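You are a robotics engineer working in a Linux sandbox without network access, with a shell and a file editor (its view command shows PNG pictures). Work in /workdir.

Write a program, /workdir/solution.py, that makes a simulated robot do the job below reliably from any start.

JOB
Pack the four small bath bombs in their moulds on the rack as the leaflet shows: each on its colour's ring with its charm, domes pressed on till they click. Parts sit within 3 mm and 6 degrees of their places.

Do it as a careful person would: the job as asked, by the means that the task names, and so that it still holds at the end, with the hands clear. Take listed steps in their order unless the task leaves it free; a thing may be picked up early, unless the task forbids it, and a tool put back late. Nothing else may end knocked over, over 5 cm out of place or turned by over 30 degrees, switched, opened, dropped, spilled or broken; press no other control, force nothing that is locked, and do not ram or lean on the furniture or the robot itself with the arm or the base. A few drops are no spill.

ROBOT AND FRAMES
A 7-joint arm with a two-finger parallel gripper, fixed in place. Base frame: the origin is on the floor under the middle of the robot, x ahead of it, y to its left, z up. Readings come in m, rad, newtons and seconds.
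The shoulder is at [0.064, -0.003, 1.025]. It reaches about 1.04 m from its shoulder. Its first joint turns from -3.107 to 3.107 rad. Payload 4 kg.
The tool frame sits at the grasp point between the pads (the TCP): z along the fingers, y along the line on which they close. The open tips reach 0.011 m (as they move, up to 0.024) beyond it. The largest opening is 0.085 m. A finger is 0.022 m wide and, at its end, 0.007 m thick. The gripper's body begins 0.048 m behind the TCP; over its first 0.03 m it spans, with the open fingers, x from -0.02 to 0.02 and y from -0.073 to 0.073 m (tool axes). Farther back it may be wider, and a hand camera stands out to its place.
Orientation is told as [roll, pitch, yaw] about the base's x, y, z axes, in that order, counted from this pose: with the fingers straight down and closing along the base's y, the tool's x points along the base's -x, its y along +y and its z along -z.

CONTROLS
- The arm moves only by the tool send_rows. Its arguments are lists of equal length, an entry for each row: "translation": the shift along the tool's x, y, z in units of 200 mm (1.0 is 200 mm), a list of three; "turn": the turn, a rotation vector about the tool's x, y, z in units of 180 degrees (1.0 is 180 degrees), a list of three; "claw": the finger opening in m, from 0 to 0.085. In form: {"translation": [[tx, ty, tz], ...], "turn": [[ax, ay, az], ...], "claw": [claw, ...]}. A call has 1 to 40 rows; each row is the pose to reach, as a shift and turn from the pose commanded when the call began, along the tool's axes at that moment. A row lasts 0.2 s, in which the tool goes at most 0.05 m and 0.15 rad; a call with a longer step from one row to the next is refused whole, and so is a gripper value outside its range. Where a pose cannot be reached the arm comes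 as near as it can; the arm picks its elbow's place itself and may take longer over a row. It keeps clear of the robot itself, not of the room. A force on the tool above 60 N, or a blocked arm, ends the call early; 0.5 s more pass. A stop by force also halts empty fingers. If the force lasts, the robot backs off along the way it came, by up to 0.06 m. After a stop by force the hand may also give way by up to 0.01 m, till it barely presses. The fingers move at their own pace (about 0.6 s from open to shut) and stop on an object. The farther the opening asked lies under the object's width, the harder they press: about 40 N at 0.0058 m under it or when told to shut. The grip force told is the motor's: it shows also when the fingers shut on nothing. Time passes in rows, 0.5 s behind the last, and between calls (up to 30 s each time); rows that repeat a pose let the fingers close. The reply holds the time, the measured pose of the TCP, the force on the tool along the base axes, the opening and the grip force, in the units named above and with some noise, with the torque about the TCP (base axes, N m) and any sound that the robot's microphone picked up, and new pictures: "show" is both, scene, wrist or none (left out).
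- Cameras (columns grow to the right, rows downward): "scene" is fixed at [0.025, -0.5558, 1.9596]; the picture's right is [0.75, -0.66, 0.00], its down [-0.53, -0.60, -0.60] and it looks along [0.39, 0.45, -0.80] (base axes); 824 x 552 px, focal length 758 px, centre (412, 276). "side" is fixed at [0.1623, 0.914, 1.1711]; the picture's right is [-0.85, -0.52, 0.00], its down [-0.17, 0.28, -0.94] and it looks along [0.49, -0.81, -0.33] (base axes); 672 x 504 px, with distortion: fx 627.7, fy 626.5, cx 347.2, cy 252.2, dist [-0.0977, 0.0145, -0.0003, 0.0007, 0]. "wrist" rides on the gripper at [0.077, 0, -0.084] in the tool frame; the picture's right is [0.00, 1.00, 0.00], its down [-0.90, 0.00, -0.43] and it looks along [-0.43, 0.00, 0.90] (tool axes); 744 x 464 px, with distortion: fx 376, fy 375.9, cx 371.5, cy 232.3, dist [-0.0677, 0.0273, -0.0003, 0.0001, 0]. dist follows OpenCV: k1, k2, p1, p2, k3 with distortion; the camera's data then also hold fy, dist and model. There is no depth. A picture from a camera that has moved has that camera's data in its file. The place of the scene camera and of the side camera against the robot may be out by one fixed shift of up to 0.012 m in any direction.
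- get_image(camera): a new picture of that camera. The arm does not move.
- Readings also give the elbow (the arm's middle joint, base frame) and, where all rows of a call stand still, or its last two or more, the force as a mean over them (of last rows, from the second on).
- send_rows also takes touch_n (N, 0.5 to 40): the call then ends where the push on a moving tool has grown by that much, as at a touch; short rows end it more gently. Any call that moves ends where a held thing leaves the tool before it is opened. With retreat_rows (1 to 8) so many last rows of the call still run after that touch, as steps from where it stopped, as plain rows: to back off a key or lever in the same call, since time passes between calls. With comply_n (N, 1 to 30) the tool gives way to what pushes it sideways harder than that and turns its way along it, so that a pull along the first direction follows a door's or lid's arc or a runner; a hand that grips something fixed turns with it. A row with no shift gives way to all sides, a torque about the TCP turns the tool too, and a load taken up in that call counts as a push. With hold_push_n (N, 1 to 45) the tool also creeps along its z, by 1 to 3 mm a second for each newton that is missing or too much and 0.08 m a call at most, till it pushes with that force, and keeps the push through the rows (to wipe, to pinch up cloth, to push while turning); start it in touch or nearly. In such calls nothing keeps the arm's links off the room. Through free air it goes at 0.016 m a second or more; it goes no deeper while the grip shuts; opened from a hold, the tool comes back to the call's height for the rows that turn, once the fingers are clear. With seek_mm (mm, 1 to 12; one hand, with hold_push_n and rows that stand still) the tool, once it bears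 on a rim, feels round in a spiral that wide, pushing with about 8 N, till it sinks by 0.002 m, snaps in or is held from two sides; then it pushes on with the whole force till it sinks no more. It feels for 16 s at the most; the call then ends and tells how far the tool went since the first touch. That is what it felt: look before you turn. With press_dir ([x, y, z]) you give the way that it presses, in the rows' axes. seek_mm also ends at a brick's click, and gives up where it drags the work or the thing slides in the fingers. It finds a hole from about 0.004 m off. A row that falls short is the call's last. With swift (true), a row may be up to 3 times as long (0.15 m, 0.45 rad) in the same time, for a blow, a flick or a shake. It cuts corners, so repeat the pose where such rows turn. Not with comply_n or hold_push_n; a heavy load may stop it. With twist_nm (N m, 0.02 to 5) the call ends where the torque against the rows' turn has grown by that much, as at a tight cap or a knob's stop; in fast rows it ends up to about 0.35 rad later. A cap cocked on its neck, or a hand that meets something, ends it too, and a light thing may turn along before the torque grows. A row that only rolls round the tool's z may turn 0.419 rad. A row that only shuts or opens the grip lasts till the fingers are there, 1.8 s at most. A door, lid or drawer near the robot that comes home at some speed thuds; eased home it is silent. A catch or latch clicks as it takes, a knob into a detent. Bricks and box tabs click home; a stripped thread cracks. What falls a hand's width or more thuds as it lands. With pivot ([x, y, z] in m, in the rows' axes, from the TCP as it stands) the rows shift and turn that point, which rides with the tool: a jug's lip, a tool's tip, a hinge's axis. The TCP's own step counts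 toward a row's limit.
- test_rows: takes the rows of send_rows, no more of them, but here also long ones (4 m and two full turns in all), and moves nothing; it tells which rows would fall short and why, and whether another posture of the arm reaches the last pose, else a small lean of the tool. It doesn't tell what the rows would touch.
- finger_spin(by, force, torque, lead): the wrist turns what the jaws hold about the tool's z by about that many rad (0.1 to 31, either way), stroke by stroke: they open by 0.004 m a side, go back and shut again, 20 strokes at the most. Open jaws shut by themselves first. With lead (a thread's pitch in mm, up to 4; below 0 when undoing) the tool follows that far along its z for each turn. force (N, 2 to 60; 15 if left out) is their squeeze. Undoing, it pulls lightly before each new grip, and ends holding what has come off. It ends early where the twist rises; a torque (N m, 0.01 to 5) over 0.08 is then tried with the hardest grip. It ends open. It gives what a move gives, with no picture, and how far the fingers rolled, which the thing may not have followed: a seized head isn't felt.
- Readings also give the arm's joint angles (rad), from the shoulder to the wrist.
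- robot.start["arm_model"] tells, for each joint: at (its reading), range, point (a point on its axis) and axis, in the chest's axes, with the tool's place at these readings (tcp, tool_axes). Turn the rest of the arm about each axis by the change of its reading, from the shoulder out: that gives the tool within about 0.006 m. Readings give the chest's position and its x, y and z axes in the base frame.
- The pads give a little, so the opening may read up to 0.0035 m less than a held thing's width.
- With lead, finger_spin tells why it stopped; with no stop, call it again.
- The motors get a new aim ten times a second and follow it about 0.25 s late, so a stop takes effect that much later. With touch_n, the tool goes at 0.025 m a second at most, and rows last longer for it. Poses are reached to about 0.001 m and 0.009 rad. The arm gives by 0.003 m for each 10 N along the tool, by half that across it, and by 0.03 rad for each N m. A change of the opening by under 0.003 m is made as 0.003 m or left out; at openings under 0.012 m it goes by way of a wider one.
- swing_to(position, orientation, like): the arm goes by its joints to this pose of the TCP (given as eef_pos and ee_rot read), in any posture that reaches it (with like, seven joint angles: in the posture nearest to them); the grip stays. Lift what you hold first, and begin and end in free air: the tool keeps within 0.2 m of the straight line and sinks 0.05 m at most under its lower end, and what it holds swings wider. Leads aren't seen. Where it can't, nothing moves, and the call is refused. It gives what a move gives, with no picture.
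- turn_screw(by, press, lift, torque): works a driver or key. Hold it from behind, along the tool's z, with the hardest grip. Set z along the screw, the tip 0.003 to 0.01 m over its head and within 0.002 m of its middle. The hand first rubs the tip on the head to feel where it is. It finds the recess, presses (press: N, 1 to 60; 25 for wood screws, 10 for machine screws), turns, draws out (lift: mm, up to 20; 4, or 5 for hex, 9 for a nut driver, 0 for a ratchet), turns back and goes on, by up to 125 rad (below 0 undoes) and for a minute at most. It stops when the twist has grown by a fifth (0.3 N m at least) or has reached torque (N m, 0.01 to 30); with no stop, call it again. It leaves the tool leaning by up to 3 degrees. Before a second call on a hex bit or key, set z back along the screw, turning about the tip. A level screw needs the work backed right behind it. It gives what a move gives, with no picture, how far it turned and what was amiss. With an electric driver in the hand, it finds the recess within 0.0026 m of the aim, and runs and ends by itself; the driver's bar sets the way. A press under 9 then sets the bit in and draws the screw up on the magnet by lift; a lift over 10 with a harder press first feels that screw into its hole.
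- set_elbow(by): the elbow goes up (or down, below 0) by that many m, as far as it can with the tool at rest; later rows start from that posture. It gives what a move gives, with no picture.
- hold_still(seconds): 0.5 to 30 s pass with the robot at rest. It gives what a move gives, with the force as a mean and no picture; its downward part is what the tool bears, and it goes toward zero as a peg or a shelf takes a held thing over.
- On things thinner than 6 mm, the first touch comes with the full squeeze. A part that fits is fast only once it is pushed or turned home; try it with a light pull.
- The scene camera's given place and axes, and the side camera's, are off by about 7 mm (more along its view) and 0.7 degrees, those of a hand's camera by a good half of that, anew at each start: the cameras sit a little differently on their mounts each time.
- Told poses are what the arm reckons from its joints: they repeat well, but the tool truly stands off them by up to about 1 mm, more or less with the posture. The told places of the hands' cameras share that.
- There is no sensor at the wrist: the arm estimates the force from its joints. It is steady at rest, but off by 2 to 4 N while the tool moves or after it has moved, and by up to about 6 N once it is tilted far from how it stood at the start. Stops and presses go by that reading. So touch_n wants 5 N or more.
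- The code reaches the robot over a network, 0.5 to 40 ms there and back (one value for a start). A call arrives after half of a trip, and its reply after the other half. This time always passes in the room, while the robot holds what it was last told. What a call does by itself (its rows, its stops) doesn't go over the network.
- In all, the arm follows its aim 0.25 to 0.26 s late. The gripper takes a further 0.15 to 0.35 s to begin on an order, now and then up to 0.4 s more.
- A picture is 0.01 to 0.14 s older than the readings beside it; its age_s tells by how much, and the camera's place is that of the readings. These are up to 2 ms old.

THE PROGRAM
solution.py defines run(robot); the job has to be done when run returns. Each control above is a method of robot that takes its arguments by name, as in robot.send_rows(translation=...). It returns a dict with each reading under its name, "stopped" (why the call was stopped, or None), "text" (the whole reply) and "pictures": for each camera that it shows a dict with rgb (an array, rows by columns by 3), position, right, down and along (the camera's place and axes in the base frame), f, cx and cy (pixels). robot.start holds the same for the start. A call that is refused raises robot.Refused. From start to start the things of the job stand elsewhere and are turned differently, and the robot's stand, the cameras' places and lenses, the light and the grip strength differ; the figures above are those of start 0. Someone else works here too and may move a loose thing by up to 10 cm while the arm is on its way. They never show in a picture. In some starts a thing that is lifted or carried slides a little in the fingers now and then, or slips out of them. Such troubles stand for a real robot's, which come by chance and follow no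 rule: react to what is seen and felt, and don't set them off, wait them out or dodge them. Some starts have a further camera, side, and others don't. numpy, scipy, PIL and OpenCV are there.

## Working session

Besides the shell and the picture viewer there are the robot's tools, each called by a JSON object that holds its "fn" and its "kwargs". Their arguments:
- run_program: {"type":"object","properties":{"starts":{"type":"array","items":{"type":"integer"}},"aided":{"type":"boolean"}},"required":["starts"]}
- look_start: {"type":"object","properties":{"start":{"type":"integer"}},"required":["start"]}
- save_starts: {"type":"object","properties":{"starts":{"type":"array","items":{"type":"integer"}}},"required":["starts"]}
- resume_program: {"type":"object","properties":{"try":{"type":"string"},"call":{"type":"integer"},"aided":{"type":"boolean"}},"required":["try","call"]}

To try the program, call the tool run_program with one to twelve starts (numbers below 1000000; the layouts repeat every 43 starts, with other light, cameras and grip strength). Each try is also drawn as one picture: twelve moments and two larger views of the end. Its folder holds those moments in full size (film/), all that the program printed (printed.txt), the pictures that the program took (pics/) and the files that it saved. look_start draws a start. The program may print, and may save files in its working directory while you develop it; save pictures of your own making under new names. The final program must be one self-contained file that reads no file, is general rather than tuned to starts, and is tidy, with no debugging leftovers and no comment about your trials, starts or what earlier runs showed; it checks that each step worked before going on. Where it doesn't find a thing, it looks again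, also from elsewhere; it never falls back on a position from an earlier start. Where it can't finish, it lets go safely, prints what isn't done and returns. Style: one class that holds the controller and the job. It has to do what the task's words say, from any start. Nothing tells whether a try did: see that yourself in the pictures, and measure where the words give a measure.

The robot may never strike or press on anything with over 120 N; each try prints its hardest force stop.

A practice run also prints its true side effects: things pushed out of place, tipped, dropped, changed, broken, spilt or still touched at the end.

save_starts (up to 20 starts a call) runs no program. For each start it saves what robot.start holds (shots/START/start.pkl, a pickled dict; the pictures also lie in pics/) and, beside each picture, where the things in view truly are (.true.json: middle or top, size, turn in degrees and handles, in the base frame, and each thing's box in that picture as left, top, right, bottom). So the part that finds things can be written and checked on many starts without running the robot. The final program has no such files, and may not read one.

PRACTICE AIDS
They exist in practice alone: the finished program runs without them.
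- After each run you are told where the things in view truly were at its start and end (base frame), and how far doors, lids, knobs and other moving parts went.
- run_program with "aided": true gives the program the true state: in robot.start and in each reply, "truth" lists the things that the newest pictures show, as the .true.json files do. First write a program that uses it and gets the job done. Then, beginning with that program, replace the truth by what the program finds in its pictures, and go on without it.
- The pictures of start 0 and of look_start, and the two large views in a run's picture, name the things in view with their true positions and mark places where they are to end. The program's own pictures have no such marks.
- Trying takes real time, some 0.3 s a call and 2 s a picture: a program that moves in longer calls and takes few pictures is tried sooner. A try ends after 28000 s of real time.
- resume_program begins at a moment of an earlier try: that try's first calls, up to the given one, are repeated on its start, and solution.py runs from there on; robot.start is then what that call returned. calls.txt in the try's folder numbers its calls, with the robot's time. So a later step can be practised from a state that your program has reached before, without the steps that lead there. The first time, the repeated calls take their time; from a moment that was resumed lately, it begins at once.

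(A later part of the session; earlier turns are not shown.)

```bash
cd /workdir; cat src/0_head.py src/1_motion.py
```

```text
"""Packs the four small bath bombs: cups, balls, charms, then domes pressed till they click.

Everything is found with the wrist camera. Lengths are in metres, in the base frame. A pose is a
record with a place p and axes R; a part's z axis points up when it sits as the leaflet shows.
"""
from types import SimpleNamespace as Record

import cv2
import numpy as np
from scipy.ndimage import map_coordinates
from scipy.spatial.transform import Rotation

MM = 0.001
DEG = np.pi / 180
UP = np.array([0.0, 0.0, 1.0])

# The robot.
FINGERS_DOWN = np.diag([-1.0, 1.0, -1.0])
SHOULDER = np.array([0.06, 0.0, 1.025])
UPPER_ARM, FOREARM, HAND = 0.4207, 0.3144, 0.3095
CAMERA_AT = np.array([0.0769, 0.0, -0.0846])
CAMERA_AXES = np.array([[0.0, -0.903, -0.43], [1.0, 0.0, 0.0], [0.0, -0.43, 0.903]])
OPEN, SQUEEZE, RELEASE, SPARES = 85 * MM, 5.5 * MM, 9 * MM, (14 * MM, 7 * MM)
TOUCH_N, PRESS_N, MOST_SLANT = 7.0, 42.0, 58 * DEG

# The hand as balls (x, y, z, radius) in the tool frame. A finger's y counts from its pad, its z from its tip.
FINGER = np.array([(x, side * y, z, radius) for side in (-1, 1) for x, y, z, radius in
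                   [(x, y, 0, 0) for x in (-11, -5.5, 0, 5.5, 11) for y in (0.01, 3.5, 7)]
                   + [(x, y, z, 0) for x in (-11, 11) for y in (0.01, 7) for z in (-6, -13, -22)]
                   + [(0, 10, -34, 13), (0, 17, -52, 17)]]) * MM
BULK = np.array([(0, y, -66, 26) for y in (-53, -20, 20, 53)] + [(0, 0, -100, 47), (85, 0, -97, 30)]
                + [(55, y, -160, 32) for y in (-25, 25)] + [(-45, 0, -120, 28)]
                + [(0, 0, z, 55) for z in (-150, -200, -255, -310)]) * MM

# The leaflet: each colour's charm, and its ring's place on the rack.
CHARMS = {"pink": "heart", "yellow": "flower", "green": "star", "blue": "fish"}
STAGES = ("cup", "ball", "charm", "dome")
STEPS = [(stage, colour) for stage in STAGES for colour in CHARMS]
PLACE_TOLERANCE, TURN_TOLERANCE, ATTEMPTS = 3 * MM, 6 * DEG, 10
RINGS = {colour: 43 * MM * np.array([x, y, 0.0]) for colour, x, y in
         (("pink", -1, 1), ("yellow", 1, 1), ("green", -1, -1), ("blue", 1, -1))}

# The things: sizes, and heights of the parts' middles over the rack's face when seated.
RACK_HEIGHT, RACK_HALF, RING_OUTER, RING_INNER = 18 * MM, 86 * MM, 38.4 * MM, 24.6 * MM
TRAY_FLOOR, TRAY_RIM, TRAY_HALF, TRAY_CORNER = 4 * MM, 10 * MM, np.array([66, 150.5]) * MM, 16 * MM
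STRIP_TOP, STRIP_AT, STRIP_HALF = 16 * MM, -40 * MM, np.array([12, 124]) * MM
PANEL_HEIGHT, PANEL_SCALE, LEAFLET_LEAN = 60 * MM, 0.6, 30 * DEG
LEAFLET_MIDDLE, LEAFLET_HALF = np.array([-126, 90]) * MM, np.array([212, 158]) * MM
BALL_RADIUS, HOLE_RADIUS, CUP_LIP = 23 * MM, 6.25 * MM, 25.3 * MM
BALL_PROFILE = (np.array([-90, -65, -42, -25, 0, 15, 50, 70, 90]) * DEG,
                np.array([23, 24, 24.1, 23.5, 23, 24, 24.8, 24.2, 23]) * MM)
PLATE, PEG_LENGTH, PEG_RADIUS = 8 * MM, 8 * MM, 4.5 * MM
RIMS = {"cup": (24.5 * MM, 13.4 * MM), "dome": (28 * MM, -23.3 * MM)}
CUP_MOUTH = (23.45 * MM, 13.6 * MM)
HALF_HEIGHT = {"cup": 14 * MM, "ball": 23 * MM, "charm": 8 * MM, "dome": 25 * MM}
RADIUS = {"cup": 28.5 * MM, "ball": 23 * MM, "charm": 13 * MM, "dome": 29 * MM}
OUTER_CIRCLES = {"cup": ((17, -14), (28.5, -3), (28.5, 7), (25.3, 14)),
                 "ball": ((8, -23), (18, -16), (23, -7), (23, 7), (18, 17), (8, 23)),
                 "dome": ((29, -25), (29, -4), (25, 10.5), (14.5, 21), (0, 25))}
GRIP_BAND = {"cup": (-3 * MM, 7 * MM), "ball": (-6 * MM, 4 * MM), "charm": (0, PLATE), "dome": (-20 * MM, -4 * MM)}
SEAT_HEIGHT = {"cup": 7 * MM, "ball": 24 * MM, "charm": 48 * MM, "dome": 41 * MM}
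SETTLES_FROM = {"cup": 3 * MM, "ball": 3.5 * MM, "charm": 5 * MM, "dome": 4.3 * MM}
SYMMETRY = {"heart": 1, "flower": 6, "star": 5, "fish": 1}

# Where to look for parts, ahead and to the left of the rack: on both sides of it, then all round.
STATIONS = ((-0.055, -0.3), (-0.08, 0.29), (-0.06, 0.0), (-0.08, 0.5), (0.1, 0.0), (-0.06, -0.5), (0.1, -0.25),
            (-0.15, -0.2), (-0.16, 0.2))

# Zones behind the rack, where the table's other things stand: (begins ahead of it, middle to its left, half width, height).
KEEP_OUTS = ((0.095, 0.0, 1.0, 0.05), (0.07, -0.39, 0.28, 0.165), (0.25, 0.0, 1.0, 0.45))

# How far off a guess may be, in place and turn: coarse, close, shifted on its floor, slid in the hand (tool frame).
LOOSE = [10 * MM] * 3 + [0.2] * 3
NEAR = [3 * MM] * 3 + [0.1] * 3
SHIFTED = [4 * MM, 4 * MM, 0.4 * MM, 0.02, 0.02, 0.1]
IN_HAND = [0.3 * MM, 0.2 * MM, 1.5 * MM, 0.005, 0.015, 0.06]
RIM_IN_HAND = [0.02 * MM, 0.02 * MM, 1.5 * MM, 0.001, 0.005, 0.001]
POOR_FIT = 0.9

# Colours under white light: hue and its tolerance in degrees, least and most saturation.
COLOURS = {
    "pink ring": (-26, 14, 0.25, 0.70), "yellow ring": (51, 12, 0.45, 1.2),
    "green ring": (141, 20, 0.42, 1.2), "blue ring": (219, 12, 0.55, 1.2),
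    "pink ball": (-20, 18, 0.17, 0.52), "yellow ball": (52, 15, 0.19, 0.60),
    "green ball": (143, 25, 0.15, 0.46), "blue ball": (211, 14, 0.22, 0.56),
    "heart": (-10, 9, 0.47, 1.2), "flower": (270, 25, 0.27, 1.2),
    "star": (27, 12, 0.45, 1.2), "fish": (185, 15, 0.24, 1.2),
}


def unit(v):
    return v / (np.linalg.norm(v, axis=-1, keepdims=True) + 1e-12)


def wrap(angle, period=2 * np.pi):
    return (angle + period / 2) % period - period / 2


def ramp(value, zero, one):
    return np.clip((value - zero) / (one - zero), 0, 1)


def rot(vector):
    """Rotation matrices of rotation vectors."""
    vector = np.asarray(vector, float)
    return Rotation.from_rotvec(vector.reshape(-1, 3)).as_matrix().reshape(vector.shape + (3,))


def rotvec(R):
    return Rotation.from_matrix(R).as_rotvec()


def lean_to(axis):
    """Rotation vectors that take the vertical to these axes by the shortest way."""
    hinge = np.cross(UP, axis + [1e-9, 0, 0])
    return unit(hinge) * np.arccos(np.clip(axis[..., 2:], -1, 1))


def tilt(R):
    return np.arccos(np.clip(R[..., 2, 2], -1, 1))


def heading(R):
    """The turn about the vertical that is left of R once its lean is taken out."""
    return np.arctan2(R[..., 1, 0] - R[..., 0, 1], R[..., 0, 0] + R[..., 1, 1])


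def pose(p, R=np.eye(3)):
    return Record(p=np.array(p, float), R=R)


def nudged(base, change):
    """A pose shifted by change[:3] and turned about its place by change[3:6]."""
    return pose(base.p + change[:3], rot(change[3:6]) @ base.R)


def leaned(base, change):
    """The same for a round thing: its turn about its own axis is left out."""
    axis = base.R[:, 2]
    return nudged(base, np.append(change[:3], change[3:6] - axis * (axis @ change[3:6])))


def placed(base, points):
    return points @ base.R.T + base.p


def joined(base, local):
    """A pose that is given in the frame of another."""
    return pose(placed(base, local.p), base.R @ local.R)


def inverse(base):
    return pose(-base.p @ base.R, base.R.T)


def circle(radius, z=0.0, count=48):
    angle = np.linspace(0, 2 * np.pi, count, endpoint=False)
    return np.c_[radius * np.cos(angle), radius * np.sin(angle), np.full(count, z)]


def combinations(*values):
    """Every combination of the values, a row for each."""
    return np.stack(np.meshgrid(*values, indexing="ij"), -1).reshape(-1, len(values)).astype(float)


def sample(image, pixels):
    """Interpolated values of a picture at these pixels; zero outside it."""
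    flat = pixels.reshape(-1, 2).astype(np.float32)
    rows = np.resize(flat, (len(flat) // 1000 + 1, min(len(flat), 1000), 2))
    values = cv2.remap(image, rows, None, cv2.INTER_LINEAR).reshape((-1,) + image.shape[2:])
    return values[:len(flat)].reshape(pixels.shape[:-1] + image.shape[2:])


def corner_gap(side, end):
    """Signed distance to a prism, from the signed distances to its side and to its end."""
    return np.hypot(np.maximum(side, 0), np.maximum(end, 0)) + np.minimum(np.maximum(side, end), 0)


def solve(residual, x, spread, steps=3):
    """Robust least squares. Residuals come in units of their noise; x is drawn to 0 with this spread."""
    for _ in range(steps):
        r = residual(x)
        slope = np.stack([(residual(x + d) - r) / 1e-5 for d in np.eye(len(x)) * 1e-5])
        weighted = slope / (1 + r * r)
        x = x - np.linalg.solve(weighted @ slope.T + np.diag(spread ** -2.0), weighted @ r + x / spread ** 2)
    return x


class BathBombPacker:
    """The controller and the job."""

    def __init__(self, robot):
        self.robot = robot
        self.mount = np.zeros(6)            # how the wrist camera sits off its told pose
        self.white = np.full(3, 190.0)      # what white looks like to it
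        self.table = SHOULDER[2] - 0.28     # only aims the first look; measured on the rack
        self.rack = self.tray = self.leaflet = None
        self.parts, self.keep_outs, self.snags, self.models, self.offsets = [], [], [], {}, []
        self.held, self.clicks, self.packed = None, 0, {}
        self.absorb(robot.start)
        self.claw = min(self.width, OPEN)

    # ------------------------------------------------------------------ the arm

    def absorb(self, reply):
        """Take in a reply's readings. The tool's place is kept in step with the camera's."""
        R = Rotation.from_euler("xyz", reply["ee_rot"]).as_matrix() @ FINGERS_DOWN
        self.picture = (reply.get("pictures") or {}).get("wrist")
        if self.picture is not None:
            self.offsets.append(self.picture["position"] - (reply["eef_pos"] + R @ CAMERA_AT))
        self.tool = pose(reply["eef_pos"] + np.mean(self.offsets or [0 * UP], 0), R)
        self.width, self.grip, self.force = reply["width"], reply["grasp_force"], np.array(reply["ft_force"])
        self.stopped = reply.get("stopped")
        heard = [line for line in reply.get("text", "").splitlines() if line.startswith("heard")]
        self.clicks += any("snap" in line or "click" in line for line in heard)

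    def command(self, control, **arguments):
        """Make a call and take in its reply. False if it was refused or stopped."""
        self.came_from = self.tool.p
        try:
            self.absorb(control(**arguments))
        except self.robot.Refused as refusal:
            self.stopped, self.picture = f"refused: {refusal}", None
        return not self.stopped

    @staticmethod
    def tip(width):
        """How far the fingertips reach beyond the TCP at this opening."""
        return np.sqrt(0.0575 ** 2 - (width / 2 - 0.0055) ** 2) - 0.033

    @staticmethod
    def posture(p, R):
        """The elbow-up joint angles for tool poses, and how far the wrist is from the shoulder."""
        x, y, z = np.moveaxis(p - HAND * R[..., 2] - SHOULDER, -1, 0)
        reach, q1 = np.sqrt(x * x + y * y + z * z), np.arctan2(y, x)
        q4 = np.arccos(np.clip((reach ** 2 - UPPER_ARM ** 2 - FOREARM ** 2) / (2 * UPPER_ARM * FOREARM), -1, 1))
        q2 = np.arctan2(np.hypot(x, y), z) - np.arctan2(FOREARM * np.sin(q4), UPPER_ARM + FOREARM * np.cos(q4))
        out = np.stack([np.cos(q1), np.sin(q1), 0 * q1], -1)
        across = np.cross(UP, out)
        forearm = out * np.sin(q2 + q4)[..., None] + UP * np.cos(q2 + q4)[..., None]
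        in_tool = (forearm[..., None] * R).sum(-2)
        q5 = -np.arctan2((across * R[..., 2]).sum(-1), (np.cross(across, forearm) * R[..., 2]).sum(-1))
        q6, q7 = np.arccos(np.clip(in_tool[..., 2], -1, 1)), np.arctan2(in_tool[..., 1], in_tool[..., 0])
        return np.stack([q1, q2, 0 * q1, q4, q5, q6, q7], -1), reach

    def slack(self, p, R):
        """How far tool poses are from the arm's limits: 0 at a limit, 1 and more where it moves freely."""
        q, reach = self.posture(p, R)
        return np.min([(0.732 - reach) / 0.035, (reach - 0.265) / 0.05, (1.9 - abs(q[..., 4])) / 0.6,
                       (2.06 - q[..., 5]) / 0.2, (q[..., 5] - 0.25) / 0.4, (3.05 - abs(q[..., 6])) / 0.4], 0)

    def wrist_travel(self, p, R, start=None):
        """How far the last joint has to turn to reach tool poses."""
        start = self.posture(self.tool.p, self.tool.R)[0][6] if start is None else start
        return abs(self.posture(p, R)[0][..., 6] - start)

    @staticmethod
    def line(start, goal, step, long_way=False):
        """Places and axes of the rows of a straight move; the turn about the vertical may go the long way round."""
        first, last = start.R @ FINGERS_DOWN, goal.R @ FINGERS_DOWN
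        lean, relean = lean_to(first[:, 2]), lean_to(last[:, 2]) - lean_to(first[:, 2])
        turn = wrap(heading(last) - heading(first))
        turn -= long_way * np.copysign(2 * np.pi, turn)
        count = int(max(np.linalg.norm(goal.p - start.p) / step, (abs(turn) + np.linalg.norm(relean)) / 0.135)) + 1
        share = np.arange(1, count + 1)[:, None] / count
        return (start.p + (goal.p - start.p) * share,
                rot(lean + relean * share) @ rot(UP * (heading(first) + turn * share)) @ FINGERS_DOWN)

    def follow(self, places, turns, **options):
        """Send rows through these poses, with the options on the last call. False if the arm was stopped."""
        places, turns = np.concatenate([places, places[-1:]]), np.concatenate([turns, turns[-1:]])
        for k in range(0, len(places), 40):
            p, R = places[k:k + 40], turns[k:k + 40]
            if k and not self.is_at(pose(places[k - 1], turns[k - 1])):
                break
            if not self.command(self.robot.send_rows, translation=((p - self.tool.p) @ self.tool.R / 0.2).tolist(),
                                turn=(rotvec(self.tool.R.T @ R) / np.pi).tolist(), claw=[float(self.claw)] * len(p),
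                                **(options if k + 40 >= len(places) else {})):
                return False
        return True

    def is_at(self, goal):
        return np.linalg.norm(self.tool.p - goal.p) < 5 * MM and np.linalg.norm(rotvec(self.tool.R.T @ goal.R)) < 0.04

    def move(self, goal, step=0.02, **options):
        return self.follow(*self.line(self.tool, goal, step), **options)

    def rise(self, height):
        return self.move(pose(self.tool.p + UP * height, self.tool.R))

    def set_claw(self, opening):
        self.claw = np.clip(opening, 0, OPEN)
        self.follow(np.tile(self.tool.p, (2, 1)), np.tile(self.tool.R, (2, 1, 1)))

    def route(self, goal, opening):
        """The rows of the lowest way to a pose that keeps clear of things and within the arm's limits."""
        start, obstacles, best = self.tool, self.obstacles(), None
        for lift, back, long_way in sorted(combinations([0, 0.02, 0.045, 0.08, 0.12, 0.18, 0.26], [0, 0.06, 0.13], [0, 1]).tolist(),
                                           key=lambda way: way[0] + way[1]):
            z = min(start.p[2], goal.p[2]) + lift
            corners = [pose([end.p[0] - shift, end.p[1], max(end.p[2], z)], end.R)
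                       for end, shift in ((start, 0), (start, back), (goal, back), (goal, 0))]
            legs = [self.line(a, b, 0.035, long_way and k == 2)
                    for k, (a, b) in enumerate(zip([start] + corners, corners + [goal]))]
            places, turns = (np.concatenate(rows) for rows in zip(*legs))
            if abs(np.diff(self.posture(places, turns)[0][:, 6])).max() > 2:
                continue
            level = slice(len(legs[0][0]) - 1, -len(legs[4][0]))
            gap = min(self.hand_gap(places[level], turns[level], opening, obstacles, 0.01).min(),
                      self.hand_gap(places[level], turns[level], opening, self.keep_outs).min() + 0.012)
            if self.held is not None:
                load = places[level, None] + self.held.points @ np.swapaxes(turns[level], 1, 2)
                gap = min(gap, self.gap(load, obstacles).min())
            fault = max(0.01 - gap, 0) / 0.01 + 3 * max(0.35 - self.slack(places, turns).min(), 0)
            if best is None or fault < best[0] - 0.05:
                best = fault, places, turns
            if fault < 0.05:
                break
        return best[1:] if best else self.line(start, goal, 0.035)

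    def travel(self, goal, opening=OPEN, **options):
        """Go to a pose in free air, with empty fingers at this opening. False if the arm did not get there."""
        if self.held is None:
            if self.hand_gap(self.tool.p[None], self.tool.R[None], opening, self.obstacles())[0] < 5 * MM:
                self.rise(0.03)
            self.claw = min(opening, OPEN)
        for _ in range(2):
            if not self.follow(*self.route(goal, max(self.claw, self.width)), **options):
                return False
            if self.is_at(goal):
                return True
            self.go_home()
        return False

    def go_home(self):
        """Rise clear of everything and take up the elbow-up posture over the table."""
        home = pose([0.5, 0.0, SHOULDER[2] + 0.075], rot(UP * -25 * DEG) @ rot([0, 15 * DEG, 0]) @ FINGERS_DOWN)
        self.rise(np.clip(home.p[2] - self.tool.p[2], 0, 0.08))
        self.move(pose([min(self.tool.p[0], home.p[0]), self.tool.p[1], home.p[2]], self.tool.R), 0.035)
        self.command(self.robot.swing_to, position=home.p.tolist(), like=self.posture(home.p, home.R)[0].tolist(),
                     orientation=Rotation.from_matrix(home.R @ FINGERS_DOWN).as_euler("xyz").tolist())

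    # ------------------------------------------------------------------ keeping clear

    def block(self, at, half, height, corner=0.0, rounded=0.0):
        """An obstacle that stands on the table: a box, its upright edges or all its edges rounded."""
        return Record(p=np.append(at.p[:2], self.table), R=at.R, corner=corner, rounded=rounded,
                      half=np.append(np.subtract(half, corner + rounded) * np.ones(2), height - rounded))

    def obstacles(self, without=None):
        found = [Record(p=UP * (self.table - 1), R=np.eye(3), half=np.array([5.0, 5.0, 1.0]), corner=0.0, rounded=0.0)]
        if self.rack:
            found.append(self.block(self.rack, RACK_HALF, RACK_HEIGHT))
        if self.tray:
            found.append(self.block(self.tray, TRAY_HALF, TRAY_FLOOR))
            found.append(self.block(pose(placed(self.tray, np.array([STRIP_AT, 0, 0])), self.tray.R), STRIP_HALF, STRIP_TOP))
            for side in circle(1.0, count=4).round():
                wall = pose(placed(self.tray, side * np.append(TRAY_HALF - 2.5 * MM, 0)), self.tray.R)
                found.append(self.block(wall, np.where(side[:2], 3 * MM, TRAY_HALF), TRAY_RIM + 0.5 * MM))
        if self.leaflet:
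            found.append(Record(p=placed(self.leaflet, np.append(LEAFLET_MIDDLE, -0.15)), R=self.leaflet.R,
                                half=np.append(LEAFLET_HALF, 0.15), corner=0.0, rounded=3 * MM))
        for part in self.parts:
            if part is not without and (self.held is None or part is not self.held.part):
                kind = self.kind(part.name)
                radius = RADIUS[kind]
                top = part.p[2] - self.table + (HALF_HEIGHT[kind] if tilt(part.R) < 0.2 else max(radius, HALF_HEIGHT[kind]))
                rounded = {"ball": 0.7 * radius, "dome": radius}.get(kind, 0.0) * (tilt(part.R) < 0.2)
                if kind == "cup" and tilt(part.R) < 0.2:
                    found.append(self.block(pose(part.p), CUP_LIP, top, CUP_LIP))
                    top -= HALF_HEIGHT[kind] - GRIP_BAND[kind][1]
                found.append(self.block(pose(part.p), radius, top, radius - rounded, rounded))
        return found

    @staticmethod
    def gap(points, obstacles, radii=0.0):
        """Signed distances of points, or of balls round them, from the nearest obstacle."""
        least = np.full(points.shape[:-1], 1.0)
        for thing in obstacles:
            beyond = abs((points - thing.p) @ thing.R) - thing.half
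            side = corner_gap(beyond[..., 0], beyond[..., 1]) - thing.corner
            least = np.minimum(least, corner_gap(side, beyond[..., 2]) - thing.rounded)
        return least - radii

    def hand_gap(self, places, turns, opening, obstacles, allowance=0.0):
        """How clear the hand is of the obstacles at each pose; the arm's bulk is let off by the allowance."""
        opening = np.broadcast_to(opening, len(places))[:, None]
        fingers = np.stack(np.broadcast_arrays(
            FINGER[:, 0], FINGER[:, 1] + np.sign(FINGER[:, 1]) * opening / 2, FINGER[:, 2] + self.tip(opening)), -1)
        points = np.concatenate([fingers, np.broadcast_to(BULK[:, :3], (len(places), len(BULK), 3))], 1)
        return self.gap(places[:, None] + points @ np.swapaxes(turns, 1, 2), obstacles,
                        np.append(FINGER[:, 3], BULK[:, 3] - allowance / 2)).min(1)
```

```bash
cd /workdir; cat src/2_vision.py
```

```text
    # ------------------------------------------------------------------ pictures

    def develop(self, picture):
        """Turn a wrist picture into a shot: the image, its camera, and where the fingers hide it."""
        u, _, vt = np.linalg.svd(np.array([picture["right"], picture["down"], picture["along"]]).T)
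        shot = Record(raw=picture["rgb"], told=pose(picture["position"], u @ vt), maps={},
                      focal=np.array([picture["f"], picture.get("fy", picture["f"])]),
                      centre=np.array([picture["cx"], picture["cy"]]),
                      lens=np.array(picture.get("dist", np.zeros(5)), float))
        shot.eye = self.mounted(shot, self.mount)
        along = shot.eye.R[:, 2]
        shot.middle = shot.eye.p + along * (self.table - shot.eye.p[2]) / min(along[2], -0.3)
        shot.free = np.zeros(shot.raw.shape[:2], np.float32)
        shot.free[4:-4, 4:-4] = 1
        half, tip = self.width / 2, self.tip(self.width)
        for side in (-1, 1):
            pad = combinations([-0.012, 0.012], [half - 0.001, half + 0.009], [tip + 0.001, tip - 0.05])
            link = combinations([-0.02, 0.02], [half + 0.004, half + 0.02], [tip - 0.03, tip - 0.07])
            knuckle = combinations([-0.02, 0.02], [0.08], [-0.04, -0.06])
            for corners in (pad, np.vstack([link, knuckle])):
                pixels = self.project(shot, placed(self.tool, corners * [1, side, 1]))
                cv2.fillConvexPoly(shot.free, cv2.convexHull(pixels.round().astype(np.int32)), 0)
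        return shot

    @staticmethod
    def mounted(shot, mount):
        """The camera's pose, corrected by how it sits on its mount."""
        return pose(placed(shot.told, mount[:3]), shot.told.R @ rot(mount[3:6]))

    @staticmethod
    def project(shot, points, eye=None):
        eye = eye or shot.eye
        local = (points - eye.p) @ eye.R
        flat = np.clip(local[..., :2] / np.maximum(local[..., 2:], 1e-3), -2, 2)
        r2 = (flat * flat).sum(-1, keepdims=True)
        return shot.centre + shot.focal * flat * (1 + r2 * (shot.lens[0] + r2 * shot.lens[1]))

    @staticmethod
    def rays(shot, pixels):
        flat = bent = (pixels - shot.centre) / shot.focal
        for _ in range(5):
            r2 = (flat * flat).sum(-1, keepdims=True)
            flat = bent / (1 + r2 * (shot.lens[0] + r2 * shot.lens[1]))
        return unit(np.concatenate([flat, np.ones_like(r2)], -1)) @ shot.eye.R.T

    def feature(self, shot, name):
        """A map of the picture: a colour's likelihood, a ring's chroma, paleness, brightness or bright lines."""
        if name in shot.maps:
            return shot.maps[name]
        if name == "rgb":
            result = cv2.GaussianBlur(shot.raw / self.white.astype(np.float32), (0, 0), 0.9)
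        elif name == "hsv":
            result = cv2.cvtColor(self.feature(shot, "rgb"), cv2.COLOR_RGB2HSV)
        elif name == "contrast":
            result = np.log(self.feature(shot, "rgb") + 0.1)
        elif name == "dark":
            result = -self.feature(shot, "contrast").mean(2)
        elif name == "pale":
            result = self.feature(shot, "contrast").min(2)
        elif name == "lines":
            tops = cv2.morphologyEx(self.feature(shot, "pale"), cv2.MORPH_TOPHAT, np.ones((7, 7)))
            result = cv2.GaussianBlur(ramp(tops, 0.03, 0.15), (0, 0), 1.0)
        elif name == "broad lines":
            result = cv2.GaussianBlur(cv2.dilate(self.feature(shot, "lines"), np.ones((5, 5))), (0, 0), 1.5)
        elif name in RINGS:
            rgb = self.feature(shot, "rgb")
            pure = cv2.cvtColor(np.float32([[[COLOURS[name + " ring"][0] % 360, 1, 1]]]), cv2.COLOR_HSV2RGB)[0, 0]
            result = rgb @ unit(pure - pure.mean()) / (cv2.blur(rgb.max(2), (25, 25)) + 0.05)
        else:
            result = self.likeness(self.feature(shot, "hsv"), *COLOURS[name])
        shot.maps[name] = result.astype(np.float32)
        return shot.maps[name]

    @staticmethod
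    def likeness(hsv, hue, tolerance, least, most):
        h, s, v = cv2.split(hsv)
        return (ramp(abs(wrap(h - hue, 360)), tolerance + 3, tolerance - 3) * ramp(v, 0.04, 0.1)
                * ramp(s, least - 0.07, least + 0.07) * ramp(s, most + 0.07, most - 0.07))

    def vote(self, shot, name, spots, points):
        """For a template of points put at each spot: the feature's mean there, and the share in view."""
        pixels = self.project(shot, spots[:, None] + points)
        free = sample(shot.free, pixels)
        return (sample(self.feature(shot, name), pixels) * free).sum(1) / (free.sum(1) + 1e-6), free.mean(1)

    def trace(self, shot, reach, loop, name, mark, shown=True):
        """Look across a closed curve, within reach pixels, for a feature's ridge, outward fall or any edge."""
        pixels = self.project(shot, loop)
        along = np.roll(pixels, -1, 0) - np.roll(pixels, 1, 0)
        normal = unit(along[:, ::-1] * [1, -1])
        zoom = max(0.17 / np.linalg.norm(loop[0] - shot.eye.p), 1.0)
        normal *= zoom * np.sign((normal * (pixels - pixels.mean(0))).sum())
        offsets = np.arange(-reach - 3, reach + 3.1, 0.5)
        across = pixels[:, None] + offsets[:, None] * normal[:, None]
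        profile = sample(self.feature(shot, name), across)
        if mark == "ridge":
            answer = 2.5 * (profile[:, 6:-6] - np.maximum(profile[:, :-12], profile[:, 12:]))
        elif mark == "fall":
            answer = profile[:, 3:-9] - profile[:, 9:-3]
        else:
            answer = np.linalg.norm(profile[:, 3:-9] - profile[:, 9:-3], axis=2)
        offsets = offsets[6:-6]
        best = offsets[(answer * (1 - 0.5 * (offsets / reach) ** 2)).argmax(1)]
        answer = answer * (abs(offsets - best[:, None]) <= 2.5)
        strength = answer.max(1)
        weight = np.maximum(answer - strength[:, None] / 2, 1e-9)
        shift = weight @ offsets / weight.sum(1)
        free = shown & (sample(shot.free, across).min(1) > 0.5)
        return Record(pixels=pixels + shift[:, None] * normal, normal=normal / zoom ** 2, free=free,
                      strength=strength, found=free & (strength > 0.07))

    def fit_curves(self, shots, curves, spread, reaches, start=0.0, eye=lambda shot, x: shot.eye):
        """Fit a model's curves to the shots; curves(x, shot) lists (loop, feature, mark).

        Gives the change x of the model, and the share of the curves in view that the pictures bear out.
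        """
        def misses(x):
            loops = [(shot, curve[0]) for shot in shots for curve in curves(x, shot)]
            return np.concatenate([((self.project(shot, loop, eye(shot, x)) - t.pixels) * t.normal).sum(1)[t.found]
                                   for (shot, loop), t in zip(loops, traces)])

        x = np.zeros(len(spread)) + start
        for reach in reaches:
            traces = [self.trace(Record(**{**vars(shot), "eye": eye(shot, x)}), reach, *curve)
                      for shot in shots for curve in curves(x, shot)]
            x = solve(lambda y: misses(y) / max(0.7, reach / 4), x, np.asarray(spread))
        free = np.concatenate([t.free for t in traces])
        return x, (abs(misses(x)) < 1.0).sum() / max(free.sum(), 0.4 * len(free))

    # ------------------------------------------------------------------ rack, tray and leaflet

    def spot_rack(self, shot, heights):
        """Search a picture for the four rings lying level at one of these heights."""
        step, best = 4 * MM, Record(score=0.45, pose=None)
        for z in heights:
            span = np.arange(-0.3, 0.3, step)
            spots = combinations(shot.middle[0] + span, shot.middle[1] + span, [z])
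            maps = {}
            for colour in RINGS:
                ring = self.vote(shot, colour + " ring", spots, circle(34 * MM, count=12))[0]
                beyond = self.vote(shot, colour + " ring", spots, circle(43 * MM, count=12))[0]
                maps[colour] = (ring - beyond).reshape(len(span), -1).astype(np.float32)
            for yaw in np.arange(0, 360, 3) * DEG:
                R, total = rot(UP * yaw), 0
                for colour, votes in maps.items():
                    dx, dy, _ = R @ RINGS[colour] / step
                    total = total + cv2.warpAffine(votes, np.array([[1, 0, -dy], [0, 1, -dx]]), votes.shape) / 4
                if total.max() > best.score:
                    best = Record(score=total.max(), pose=pose(spots[total.argmax()], R))
        return best.pose

    @staticmethod
    def ring_curves(rack, scale=1.0):
        return [(placed(rack, (circle(RING_OUTER) + at) * scale), colour, "fall") for colour, at in RINGS.items()]

    def fit_rack(self, shot, guess, height_spread=1e-6):
        x, support = self.fit_curves([shot], lambda x, _: self.ring_curves(nudged(guess, x)),
                                     [0.02, 0.02, height_spread, 1e-6, 1e-6, 0.2], (8, 4, 3))
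        return nudged(guess, x), support

    def fit_mount(self, shots, rack, height_spread):
        """Find how the camera sits on its mount from several pictures of the rings."""
        x, support = self.fit_curves(shots, lambda x, _: self.ring_curves(nudged(rack, x)),
                                     [0.02, 0.02, height_spread, 1e-5, 1e-5, 0.2] + [0.006] * 3 + [0.01] * 3,
                                     (16, 12, 8, 4, 3), eye=lambda shot, x: self.mounted(shot, self.mount + x[6:]))
        self.mount = self.mount + x[6:]
        for shot in shots:
            shot.eye = self.mounted(shot, self.mount)
        return nudged(rack, x), support

    def balance_white(self, shot, rack):
        pixels = self.project(shot, placed(rack, np.vstack([circle(5 * MM), circle(12 * MM)])))
        self.white = np.median(sample(shot.raw, pixels), 0)
        shot.maps.clear()

    @staticmethod
    def tray_outline(margin=0.0):
        edge = circle(1.0, count=160)[:, :2] * TRAY_HALF
        edge = edge / abs(edge / TRAY_HALF).max(1, keepdims=True)
        core = np.clip(edge, TRAY_CORNER - TRAY_HALF, TRAY_HALF - TRAY_CORNER)
        return np.c_[core + unit(edge - core) * (TRAY_CORNER + margin), np.zeros(len(edge))]

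    def fit_tray(self, shot, guess):
        x, support = self.fit_curves(
            [shot], lambda x, _: [(placed(nudged(guess, x), self.tray_outline()), "pale", "fall")],
            [0.01, 0.01, 1e-5, 1e-5, 1e-5, 0.1], (10, 5, 3))
        return nudged(guess, x) if support > 0.4 else None

    def spot_tray(self, shot):
        """Search a picture for the white tray that holds the balls and charms."""
        spots = self.floor_spots(shot.middle, 0.2, 8 * MM, [self.table + TRAY_RIM])
        inner, outer = self.tray_outline(-7 * MM)[::5], self.tray_outline(7 * MM)[::5]
        best = Record(score=0.5, pose=None)
        for yaw in np.arange(-30, 31, 3) * DEG:
            R = rot(UP * yaw)
            inside, share = self.vote(shot, "pale", spots, inner @ R.T)
            score = (inside - self.vote(shot, "pale", spots, outer @ R.T)[0]) * np.minimum(share / 0.8, 1)
            if score.max() > best.score:
                best = Record(score=score.max(), pose=pose(spots[score.argmax()], R))
        return best.pose and self.fit_tray(shot, best.pose)

    def spot_leaflet(self, shot):
        """Search a picture for the leaflet's panel of four rings; its z axis points out of the face."""
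        R = rot(UP * -90 * DEG) @ rot([90 * DEG - LEAFLET_LEAN, 0, 0])
        spots = self.floor_spots(shot.middle, 0.35, 4 * MM, [self.table + PANEL_HEIGHT])
        score = 0
        for colour, at in RINGS.items():
            points = (circle(34 * MM, count=10) + at) * PANEL_SCALE @ R.T
            score = score + np.prod(self.vote(shot, colour + " ring", spots, points), 0) ** 0.5 / 4
        guess = pose(spots[score.argmax()], R)
        x, support = self.fit_curves([shot], lambda x, _: self.ring_curves(nudged(guess, x), PANEL_SCALE),
                                     [0.02, 0.02, 1e-5, 1e-5, 1e-5, 0.2], (6, 4, 3))
        return nudged(guess, x) if score.max() > 0.55 and support > 0.6 else None

    def behind_leaflet(self, shot, spots):
        if self.leaflet is None:
            return np.zeros(len(spots), bool)
        eye, local = (shot.eye.p - self.leaflet.p) @ self.leaflet.R, (spots - self.leaflet.p) @ self.leaflet.R
        on_face = eye + (local - eye) * eye[2] / (eye[2] - local[:, 2:])
        return (local[:, 2] < 0) & (abs(on_face[:, :2] - LEAFLET_MIDDLE) < LEAFLET_HALF).all(1)

    @staticmethod
    def floor_spots(middle, radius, step, heights):
        span = np.arange(-radius, radius, step)
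        spots = combinations(span, span, heights)
        return spots[np.hypot(spots[:, 0], spots[:, 1]) < radius] + middle * [1, 1, 0]
```

```bash
cd /workdir; cat src/3_parts.py
```

```text
    # ------------------------------------------------------------------ the parts in pictures

    @staticmethod
    def kind(name):
        return "charm" if name in SYMMETRY else name.split()[-1]

    def spot_parts(self, name, shots, middle, radius):
        """Places within radius of middle where the shots show a part of this name, the likeliest first."""
        kind = self.kind(name)
        if kind in RIMS:
            feature, step, least, heights = "lines", 2.5 * MM, 0.3, HALF_HEIGHT[kind] + np.array([0, 4, 11, 18]) * MM
            inner = circle(*RIMS[kind], 20)
            outer = inner[::2] * [0.8, 0.8, 1]
        elif kind == "ball":
            feature, step, least, heights = name, 5 * MM, 0.55, np.array([25, 42, 65]) * MM
            inner, outer = np.vstack([circle(8 * MM, 0, 6), circle(18 * MM, 0, 10)]), circle(36 * MM, 0, 12)
        else:
            feature, step, least, heights = name, 4 * MM, 0.4, np.array([8, 20, 35, 50, 66]) * MM
            inner, outer = circle(4 * MM, 3 * MM, 8), circle(22 * MM, 0, 10)
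        spots = self.floor_spots(middle, radius, step, self.table + heights)
        spots = np.vstack([middle, spots[self.is_plausible(name, spots)]])
        total, views = 0, 0
        for shot in shots:
            inside, share = self.vote(shot, feature, spots, inner)
            seen = (share > 0.7) & ~self.behind_leaflet(shot, spots)
            total, views = total + seen * (inside - 0.6 * self.vote(shot, feature, spots, outer)[0]), views + seen
        score = total / np.maximum(views, 1) * (1 - 0.25 / np.maximum(views, 1)) - 0.5 * (spots[:, 2] - self.table)
        places = []
        while score.max() > least and len(places) < 6:
            places.append(spots[score.argmax()])
            score[np.linalg.norm((spots - places[-1])[:, :2], axis=1) < 45 * MM] = 0
        return places

    def spot_fallen(self, kind, shots, middle):
        """A cup or dome near middle at any height and lean, as it may lie after a fall; None if the shots show none."""
        spots = self.floor_spots(middle, 0.08, 3 * MM, self.table + HALF_HEIGHT[kind] + np.arange(0, 72, 4) * MM)
        turns = rot(lean_to(self.directions(240)[:48]))
        scores = np.array([sum(np.sqrt(np.prod(self.vote(shot, "broad lines", spots, circle(*RIMS[kind], 16) @ R.T), 0))
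                               for shot in shots) for R in turns])
        score, fits = scores.max(0) * self.is_plausible(kind, spots), []
        for _ in range(16):
            k = score.argmax()
            fits.append(self.fit_rim(kind, shots, pose(spots[k], turns[scores[:, k].argmax()]), LOOSE))
            score[np.linalg.norm(spots - spots[k], axis=1) < 12 * MM] = 0
        fits = [fit for fit in fits if fit and fit.support > 0.7 and fit.agreement > 0.5 and self.is_plausible(kind, fit.p)]
        return max(fits, key=lambda fit: fit.agreement + fit.sure, default=None)

    def fit_part(self, name, shots, guess, spread, search=False):
        """The part's pose near a guess, or None if the shots don't show it there.

        spread says how far off the guess may be, in place and turn; with search, any turn is tried.
        """
        kind = self.kind(name)
        if kind in RIMS:
            return self.fit_rim(kind, shots, guess, spread)
        if kind == "ball":
            return self.fit_ball(name, shots, guess, spread)
        return self.fit_charm(name, shots, guess, spread, search)

    def fit_rim(self, kind, shots, guess, spread):
        """Cups and domes show as the bright line of their rim, a cup also by its darker inside.

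        In a single shot the one can pass for the other, so it takes two shots to be sure.
        """
        def fit(views, start, reaches):
            x, share = self.fit_curves(views, lambda x, _: [
                (placed(leaned(start, x), loop), *mark) for loop, *mark in curves], spread, reaches)
            return leaned(start, x), share

        curves = [(circle(*RIMS[kind], 72), "pale", "ridge")] + [(circle(*CUP_MOUTH, 72), "dark", "fall")] * (kind == "cup")
        rim, agreement = fit(shots, guess, (7, 4, 3, 2))
        supports = sorted(fit([shot], rim, (2, 2))[1] for shot in shots
                          if sample(shot.free, self.project(shot, placed(rim, curves[0][0]))).mean() > 0.3)[-2:]
        if not supports or np.mean(supports) < 0.5:
            return None
        return Record(**vars(rim), support=np.mean(supports), agreement=agreement,
                      sure=len(supports) >= len(shots[:2]) and supports[0] > 0.55)

    @staticmethod
    def ball_outline(shot, ball):
        towards = shot.eye.p - ball.p
        sine = BALL_RADIUS / np.linalg.norm(towards)
        out = circle(np.sqrt(1 - sine ** 2), sine) @ rot(lean_to(unit(towards))).T
        return ball.p + out * np.interp(np.arcsin(out @ ball.R[:, 2]), *BALL_PROFILE)[:, None]

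    def spot_hole(self, shots, centre):
        """The direction of a ball's hole, which shows as a dark disc in the shots, or None."""
        turns = rot(lean_to(self.directions(3000)))
        axes, total, views = turns[:, :, 2], 0, 0
        for shot in shots:
            inner, outer = (self.project(shot, centre + circle(radius, BALL_RADIUS, 16) @ np.swapaxes(turns, 1, 2))
                            for radius in (HOLE_RADIUS - 1.2 * MM, HOLE_RADIUS + 1.2 * MM))
            dark = self.feature(shot, "dark")
            facing = (unit(shot.eye.p - centre - BALL_RADIUS * axes) * axes).sum(1)
            seen = (facing > 0.4) & (sample(shot.free, outer).min(1) > 0.5)
            total = total + seen * np.clip(sample(dark, inner) - sample(dark, outer), -0.1, 0.15).mean(1)
            views = views + seen
        score = total / np.maximum(views, 1)
        return axes[score.argmax()] if score.max() > 0.07 else None

    def fit_ball(self, name, shots, guess, spread):
        """A ball's place comes from its outline, its axis from its hole; a hole not seen is taken to face away."""
        def curves(x, shot):
            moved = leaned(ball, x)
            hole = placed(moved, circle(HOLE_RADIUS, BALL_RADIUS, 32))
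            in_sight = axis is not None and unit(shot.eye.p - hole[0]) @ ball.R[:, 2] > 0.35
            outline = self.ball_outline(shot, moved)
            return [(outline, "contrast", "edge", outline[:, 2] > floor), (hole, "dark", "fall", in_sight)]

        x, _ = self.fit_curves(shots, lambda x, shot: [(self.ball_outline(shot, pose(guess.p + x, guess.R)), name, "fall")],
                               spread[:3], (12, 6, 4))
        centre = guess.p + x
        floor = centre[2] - 2 * MM if self.on_rack(centre) else -1.0
        axis = self.spot_hole(shots, centre)
        away = -unit(sum(unit(shot.eye.p - centre) for shot in shots))
        ball = pose(guess.p, guess.R @ rot(lean_to((away if axis is None else axis) @ guess.R)))
        x, support = self.fit_curves(shots, curves, list(spread[:3]) + [0.1] * 3, (4, 3, 2), np.append(x, [0, 0, 0]))
        ball = leaned(ball, x)
        fill = np.array([self.vote(shot, name, ball.p[None], 0.75 * (self.ball_outline(shot, ball) - ball.p))
                         for shot in shots])
        if support < 0.45 or fill.prod(1).sum() < 0.6 * fill[:, 1].sum():
            return None
        return Record(**vars(ball), support=support, sure=axis is not None or len(shots) > 2)

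    @staticmethod
    def directions(count):
        """Unit vectors spread evenly over the sphere."""
        z = 1 - 2 * np.arange(count) / (count - 1)
        angle = np.arange(count) * np.pi * (3 - np.sqrt(5))
        return np.c_[np.sqrt(1 - z * z) * np.cos(angle), np.sqrt(1 - z * z) * np.sin(angle), z]

    @staticmethod
    def charm_outline(name):
        t = np.linspace(0, 2 * np.pi, 72, endpoint=False)
        if name == "heart":
            y = 13 * np.cos(t) - 5 * np.cos(2 * t) - 2 * np.cos(3 * t) - np.cos(4 * t)
            return np.c_[12.4 * np.sin(t) ** 3, 0.775 * y + 1] * MM
        if name == "flower":
            off = wrap(t, np.pi / 3)
            radius = 8.5 * np.cos(off) + np.sqrt(4.3 ** 2 - (8.5 * np.sin(off)) ** 2)
            return np.c_[np.cos(t), np.sin(t)] * radius[:, None] * MM
        if name == "star":
            return circle(1.0, count=10)[:, 1::-1] * np.tile([13.2, 7.7], 5)[:, None] * MM
        side = np.array([(9.8, 4.3), (5, 7.6), (-0.8, 7.6), (-5.2, 5), (-8.3, 2.5), (-13, 7)])
        return np.vstack([(12.3, 0), side, (-11.7, 0), side[::-1] * [1, -1]]) * MM

    def charm_model(self, name):
        """A charm is a plate on a peg: the plate's two edges, a map of the distance to it, and its outer points."""
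        if name not in self.models:
            plate = np.zeros((501, 501), np.uint8)
            cv2.fillPoly(plate, [(self.charm_outline(name) * 1e4 + 250).round().astype(np.int32)], 255)
            plate = (cv2.GaussianBlur(plate, (0, 0), 5) > 120).astype(np.uint8)
            inside, outside = (cv2.distanceTransform(m, cv2.DIST_L2, cv2.DIST_MASK_PRECISE) for m in (plate, 1 - plate))
            outline = (cv2.findContours(plate, cv2.RETR_EXTERNAL, cv2.CHAIN_APPROX_NONE)[0][0][::10, 0] - 250) * 1e-4
            edges = [np.c_[outline, np.full(len(outline), z)] for z in (0.3 * MM, PLATE - 0.3 * MM)]
            hull = cv2.convexHull(outline.astype(np.float32), returnPoints=False).ravel()
            self.models[name] = Record(edges=edges, gaps=(outside - inside).astype(float) * 1e-4, corners=np.vstack(
                [edges[0][hull], edges[1][hull], circle(PEG_RADIUS - 0.5 * MM, -PEG_LENGTH, 12)]))
        return self.models[name]

    def charm_gaps(self, name, charm, points):
        """Signed distances of points from a charm's plate and from its peg."""
        local = (points - charm.p) @ charm.R
        cells = np.moveaxis(local[..., 1::-1], -1, 0) * 1e4 + 250
        side = map_coordinates(self.charm_model(name).gaps, cells, order=1, mode="nearest")
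        plate = corner_gap(side + 0.5 * MM, abs(local[..., 2] - PLATE / 2) - PLATE / 2 + 0.5 * MM) - 0.5 * MM
        side = np.hypot(local[..., 0], local[..., 1]) - PEG_RADIUS
        return np.stack([plate, corner_gap(side + MM, abs(local[..., 2]) - PEG_LENGTH + MM) - MM])

    def silhouette(self, shot, name, near):
        """Rays through the outline of the charm-coloured patch at a place, and which of them are its own edge."""
        centre = self.project(shot, near)
        size = 13 * MM * shot.focal[0] / np.linalg.norm(shot.eye.p - near)
        likeness = self.feature(shot, name)
        core = (cv2.circle(np.zeros_like(likeness), centre.astype(int), int(size), 1, -1) * likeness) > 0.25
        if name == "heart" and core.any():
            # The red table is only a few degrees of hue away, and the light shifts both.
            hsv = self.feature(shot, "hsv")
            limit = np.median(wrap(hsv[core, 0], 360)) + 3.5
            likeness = self.likeness(hsv, limit - 9, *COLOURS[name][1:])
        mask = (cv2.GaussianBlur(likeness, (0, 0), 1) * shot.free > 0.5).astype(np.uint8)
        mask = cv2.morphologyEx(mask, cv2.MORPH_OPEN, cv2.getStructuringElement(cv2.MORPH_ELLIPSE, (3, 3)))
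        patches = [c for c in cv2.findContours(mask, cv2.RETR_EXTERNAL, cv2.CHAIN_APPROX_NONE)[0]
                   if 0.4 < cv2.contourArea(c) / size ** 2 < 7 and cv2.pointPolygonTest(c, centre, True) > -size
                   and cv2.arcLength(c, True) < 1.4 * cv2.arcLength(cv2.convexHull(c), True)]
        if not patches:
            return None
        pixels = max(patches, key=cv2.contourArea)[:, 0].astype(float)
        pixels = (np.roll(pixels, 1, 0) + pixels + np.roll(pixels, -1, 0))[::len(pixels) // 70 + 1] / 3
        own = sample(cv2.erode(shot.free, np.ones((5, 5))), pixels) > 0.99
        return Record(shot=shot, pixels=pixels, own=own, rays=self.rays(shot, pixels[own]))

    def charm_guesses(self, name, views, near):
        """The poses whose outer points best fill the planes that touch the silhouettes."""
        normals, offsets = [0.1 * UP], [0.1 * near[2]]
        for view in views:
            for out in circle(1.0, count=14)[:, :2]:
                k = (view.pixels @ out).argmax()
                if view.own[k]:
                    a, b = self.rays(view.shot, view.pixels[k] + np.array([[out[1], -out[0]], [-out[1], out[0]]]))
                    normals.append(unit(np.cross(b, a)))
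                    offsets.append(normals[-1] @ view.shot.eye.p)
        normals = np.array(normals)
        spins = rot(np.arange(0, 360 / SYMMETRY[name], 12)[:, None] * DEG * UP)
        turns = (rot(lean_to(self.directions(200)))[:, None] @ spins).reshape(-1, 3, 3)
        corners = self.charm_model(name).corners.T.astype(np.float32)
        wanted = offsets - ((normals @ turns).astype(np.float32) @ corners).max(2)
        places = wanted @ np.linalg.pinv(normals).T
        misfit = abs(places @ normals.T - wanted).sum(1)
        guesses = []
        for _ in range(12):
            k = misfit.argmin()
            guesses.append(pose(places[k], turns[k]))
            misfit[(turns * turns[k]).sum((1, 2)) > 1 + 2 * np.cos(30 * DEG)] = np.inf
        return guesses

    def match_charm(self, name, views, guess, spread):
        """Move a charm till the silhouettes' rays graze it; a peg that points down may be hidden in a hole."""
        def misses(x):
            return self.charm_gaps(name, nudged(guess, x), nearest)[piece, every] - x[6]

        rays = np.vstack([view.rays for view in views])
        eyes = np.vstack([np.broadcast_to(view.shot.eye.p, view.rays.shape) for view in views])
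        every, x, spread = np.arange(len(rays)), np.zeros(7), np.append(spread, 0.1 * MM)
        for noise in np.array([1.5, 1.5, 1, 0.7, 0.5, 0.4, 0.4, 0.4]) * MM:
            charm = nudged(guess, x)
            depths = ((charm.p - eyes) * rays).sum(1)[:, None] + np.arange(-16, 16.1, 0.8) * MM
            points = eyes[:, None] + depths[..., None] * rays[:, None]
            gaps = self.charm_gaps(name, charm, points)
            plate, peg = gaps.min(2)
            piece = ((peg < plate) & ((abs(peg) < abs(plate)) | (tilt(charm.R) > 30 * DEG))).astype(int)
            nearest = points[every, gaps[piece, every].argmin(1)]
            x = solve(lambda y: misses(y) / noise, x, spread, 1)
        off = abs(misses(x)) / (0.4 * MM)
        return Record(**vars(nudged(guess, x)), misfit=np.log1p(off ** 2).mean(), support=(off < 2).mean())

    def sharpen_charm(self, name, views, charm, spread):
        """Fit the plate's edges that face the camera to the edges in the pictures."""
        def in_sight(shot, edge):
            points = placed(charm, edge)
            way = points[:, None] + unit(shot.eye.p - points)[:, None] * np.arange(2, 20, 1.5)[:, None] * MM
            return self.charm_gaps(name, charm, way).min((0, 2)) > -0.1 * MM

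        edges = {id(view.shot.raw): [(edge, in_sight(view.shot, edge)) for edge in self.charm_model(name).edges]
                 for view in views}
        x, _ = self.fit_curves(
            [view.shot for view in views],
            lambda x, shot: [(placed(nudged(charm, x), edge), "contrast", "edge", shown)
                             for edge, shown in edges[id(shot.raw)]], spread, (2.5, 2, 1.5, 1.5))
        return Record(**{**vars(charm), **vars(nudged(charm, x))})

    def best_match(self, name, views, guess, spread, search):
        """The charm's pose that fits these silhouettes best, with its lead over any pose that lies otherwise."""
        starts = [guess] + (self.charm_guesses(name, views, guess.p) if search else [])
        fits = [self.match_charm(name, views, start, spread) for start in starts]
        if search:
            best = min(fits, key=lambda fit: fit.misfit)
            over = rot([np.pi, 0, 0] if name == "fish" else [0, np.pi, 0])
            fits.append(self.match_charm(name, views, pose(placed(best, PLATE * UP), best.R @ over), spread))
            for fit in fits:
                sunk = self.table - placed(fit, self.charm_model(name).corners)[:, 2].min()
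                fit.misfit += max(sunk - 1.5 * MM, 0) / (10 * MM) + self.peg_doubt(name, fit, views)
        best = min(fits, key=lambda fit: fit.misfit)
        best.views = views
        best.lead = min((fit.misfit - best.misfit for fit in fits
                         if self.turn_between(name, fit.R, best.R) > 25 * DEG), default=1.0)
        return best

    def fit_charm(self, name, shots, guess, spread, search):
        """Glare or a like colour behind it can spoil a silhouette, so a poor fit is tried without each in turn."""
        views = [self.silhouette(shot, name, guess.p) for shot in shots]
        views = [view for view in views if view and view.own.sum() > 20]
        if not views:
            return None
        spread = [0.01] * 3 + [0.5] * 3 if search else spread
        best = self.best_match(name, views, guess, spread, search)
        while best.misfit > POOR_FIT and len(best.views) > 2:
            fewer = min((self.best_match(name, [view for view in best.views if view is not odd], guess, spread, search)
                         for odd in best.views), key=lambda fit: fit.misfit)
            if fewer.misfit > 0.7 * best.misfit:
                break
            best = fewer
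        best.sure = (len(best.views) >= len(shots[:2]) and best.lead > 0.15
                     and best.misfit < POOR_FIT + 0.1 * len(shots[2:]))
        return self.sharpen_charm(name, best.views, best, spread) if best.support > 0.5 else None

    def peg_doubt(self, name, charm, views):
        """A peg that points up must have the charm's colour, and its edge has to show against the plate."""
        if tilt(charm.R) < 110 * DEG:
            return 0.0
        end = placed(charm, circle(PEG_RADIUS - 0.3 * MM, -PEG_LENGTH, 24))
        core = placed(charm, circle(PEG_RADIUS - 1.5 * MM, -PEG_LENGTH, 12))
        colour = np.mean([sample(self.feature(v.shot, name), self.project(v.shot, core)).mean() for v in views])
        facing = max(views, key=lambda v: unit(charm.p - v.shot.eye.p) @ charm.R[:, 2]).shot
        edge = np.median(self.trace(facing, 1.5, end, "contrast", "edge").strength)
        return 0.5 * (1 - colour) + 0.4 * ramp(edge, 0.12, 0.05) - 0.1

    @staticmethod
    def turn_between(name, first, second, lean_weight=1.0):
        """The least turn that takes a part from one set of axes to the other, as far as one can tell them apart."""
        relative = first.T @ second
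        if name not in SYMMETRY:
            return tilt(relative)
        return np.hypot(lean_weight * tilt(relative), wrap(heading(relative), 2 * np.pi / SYMMETRY[name]))
```

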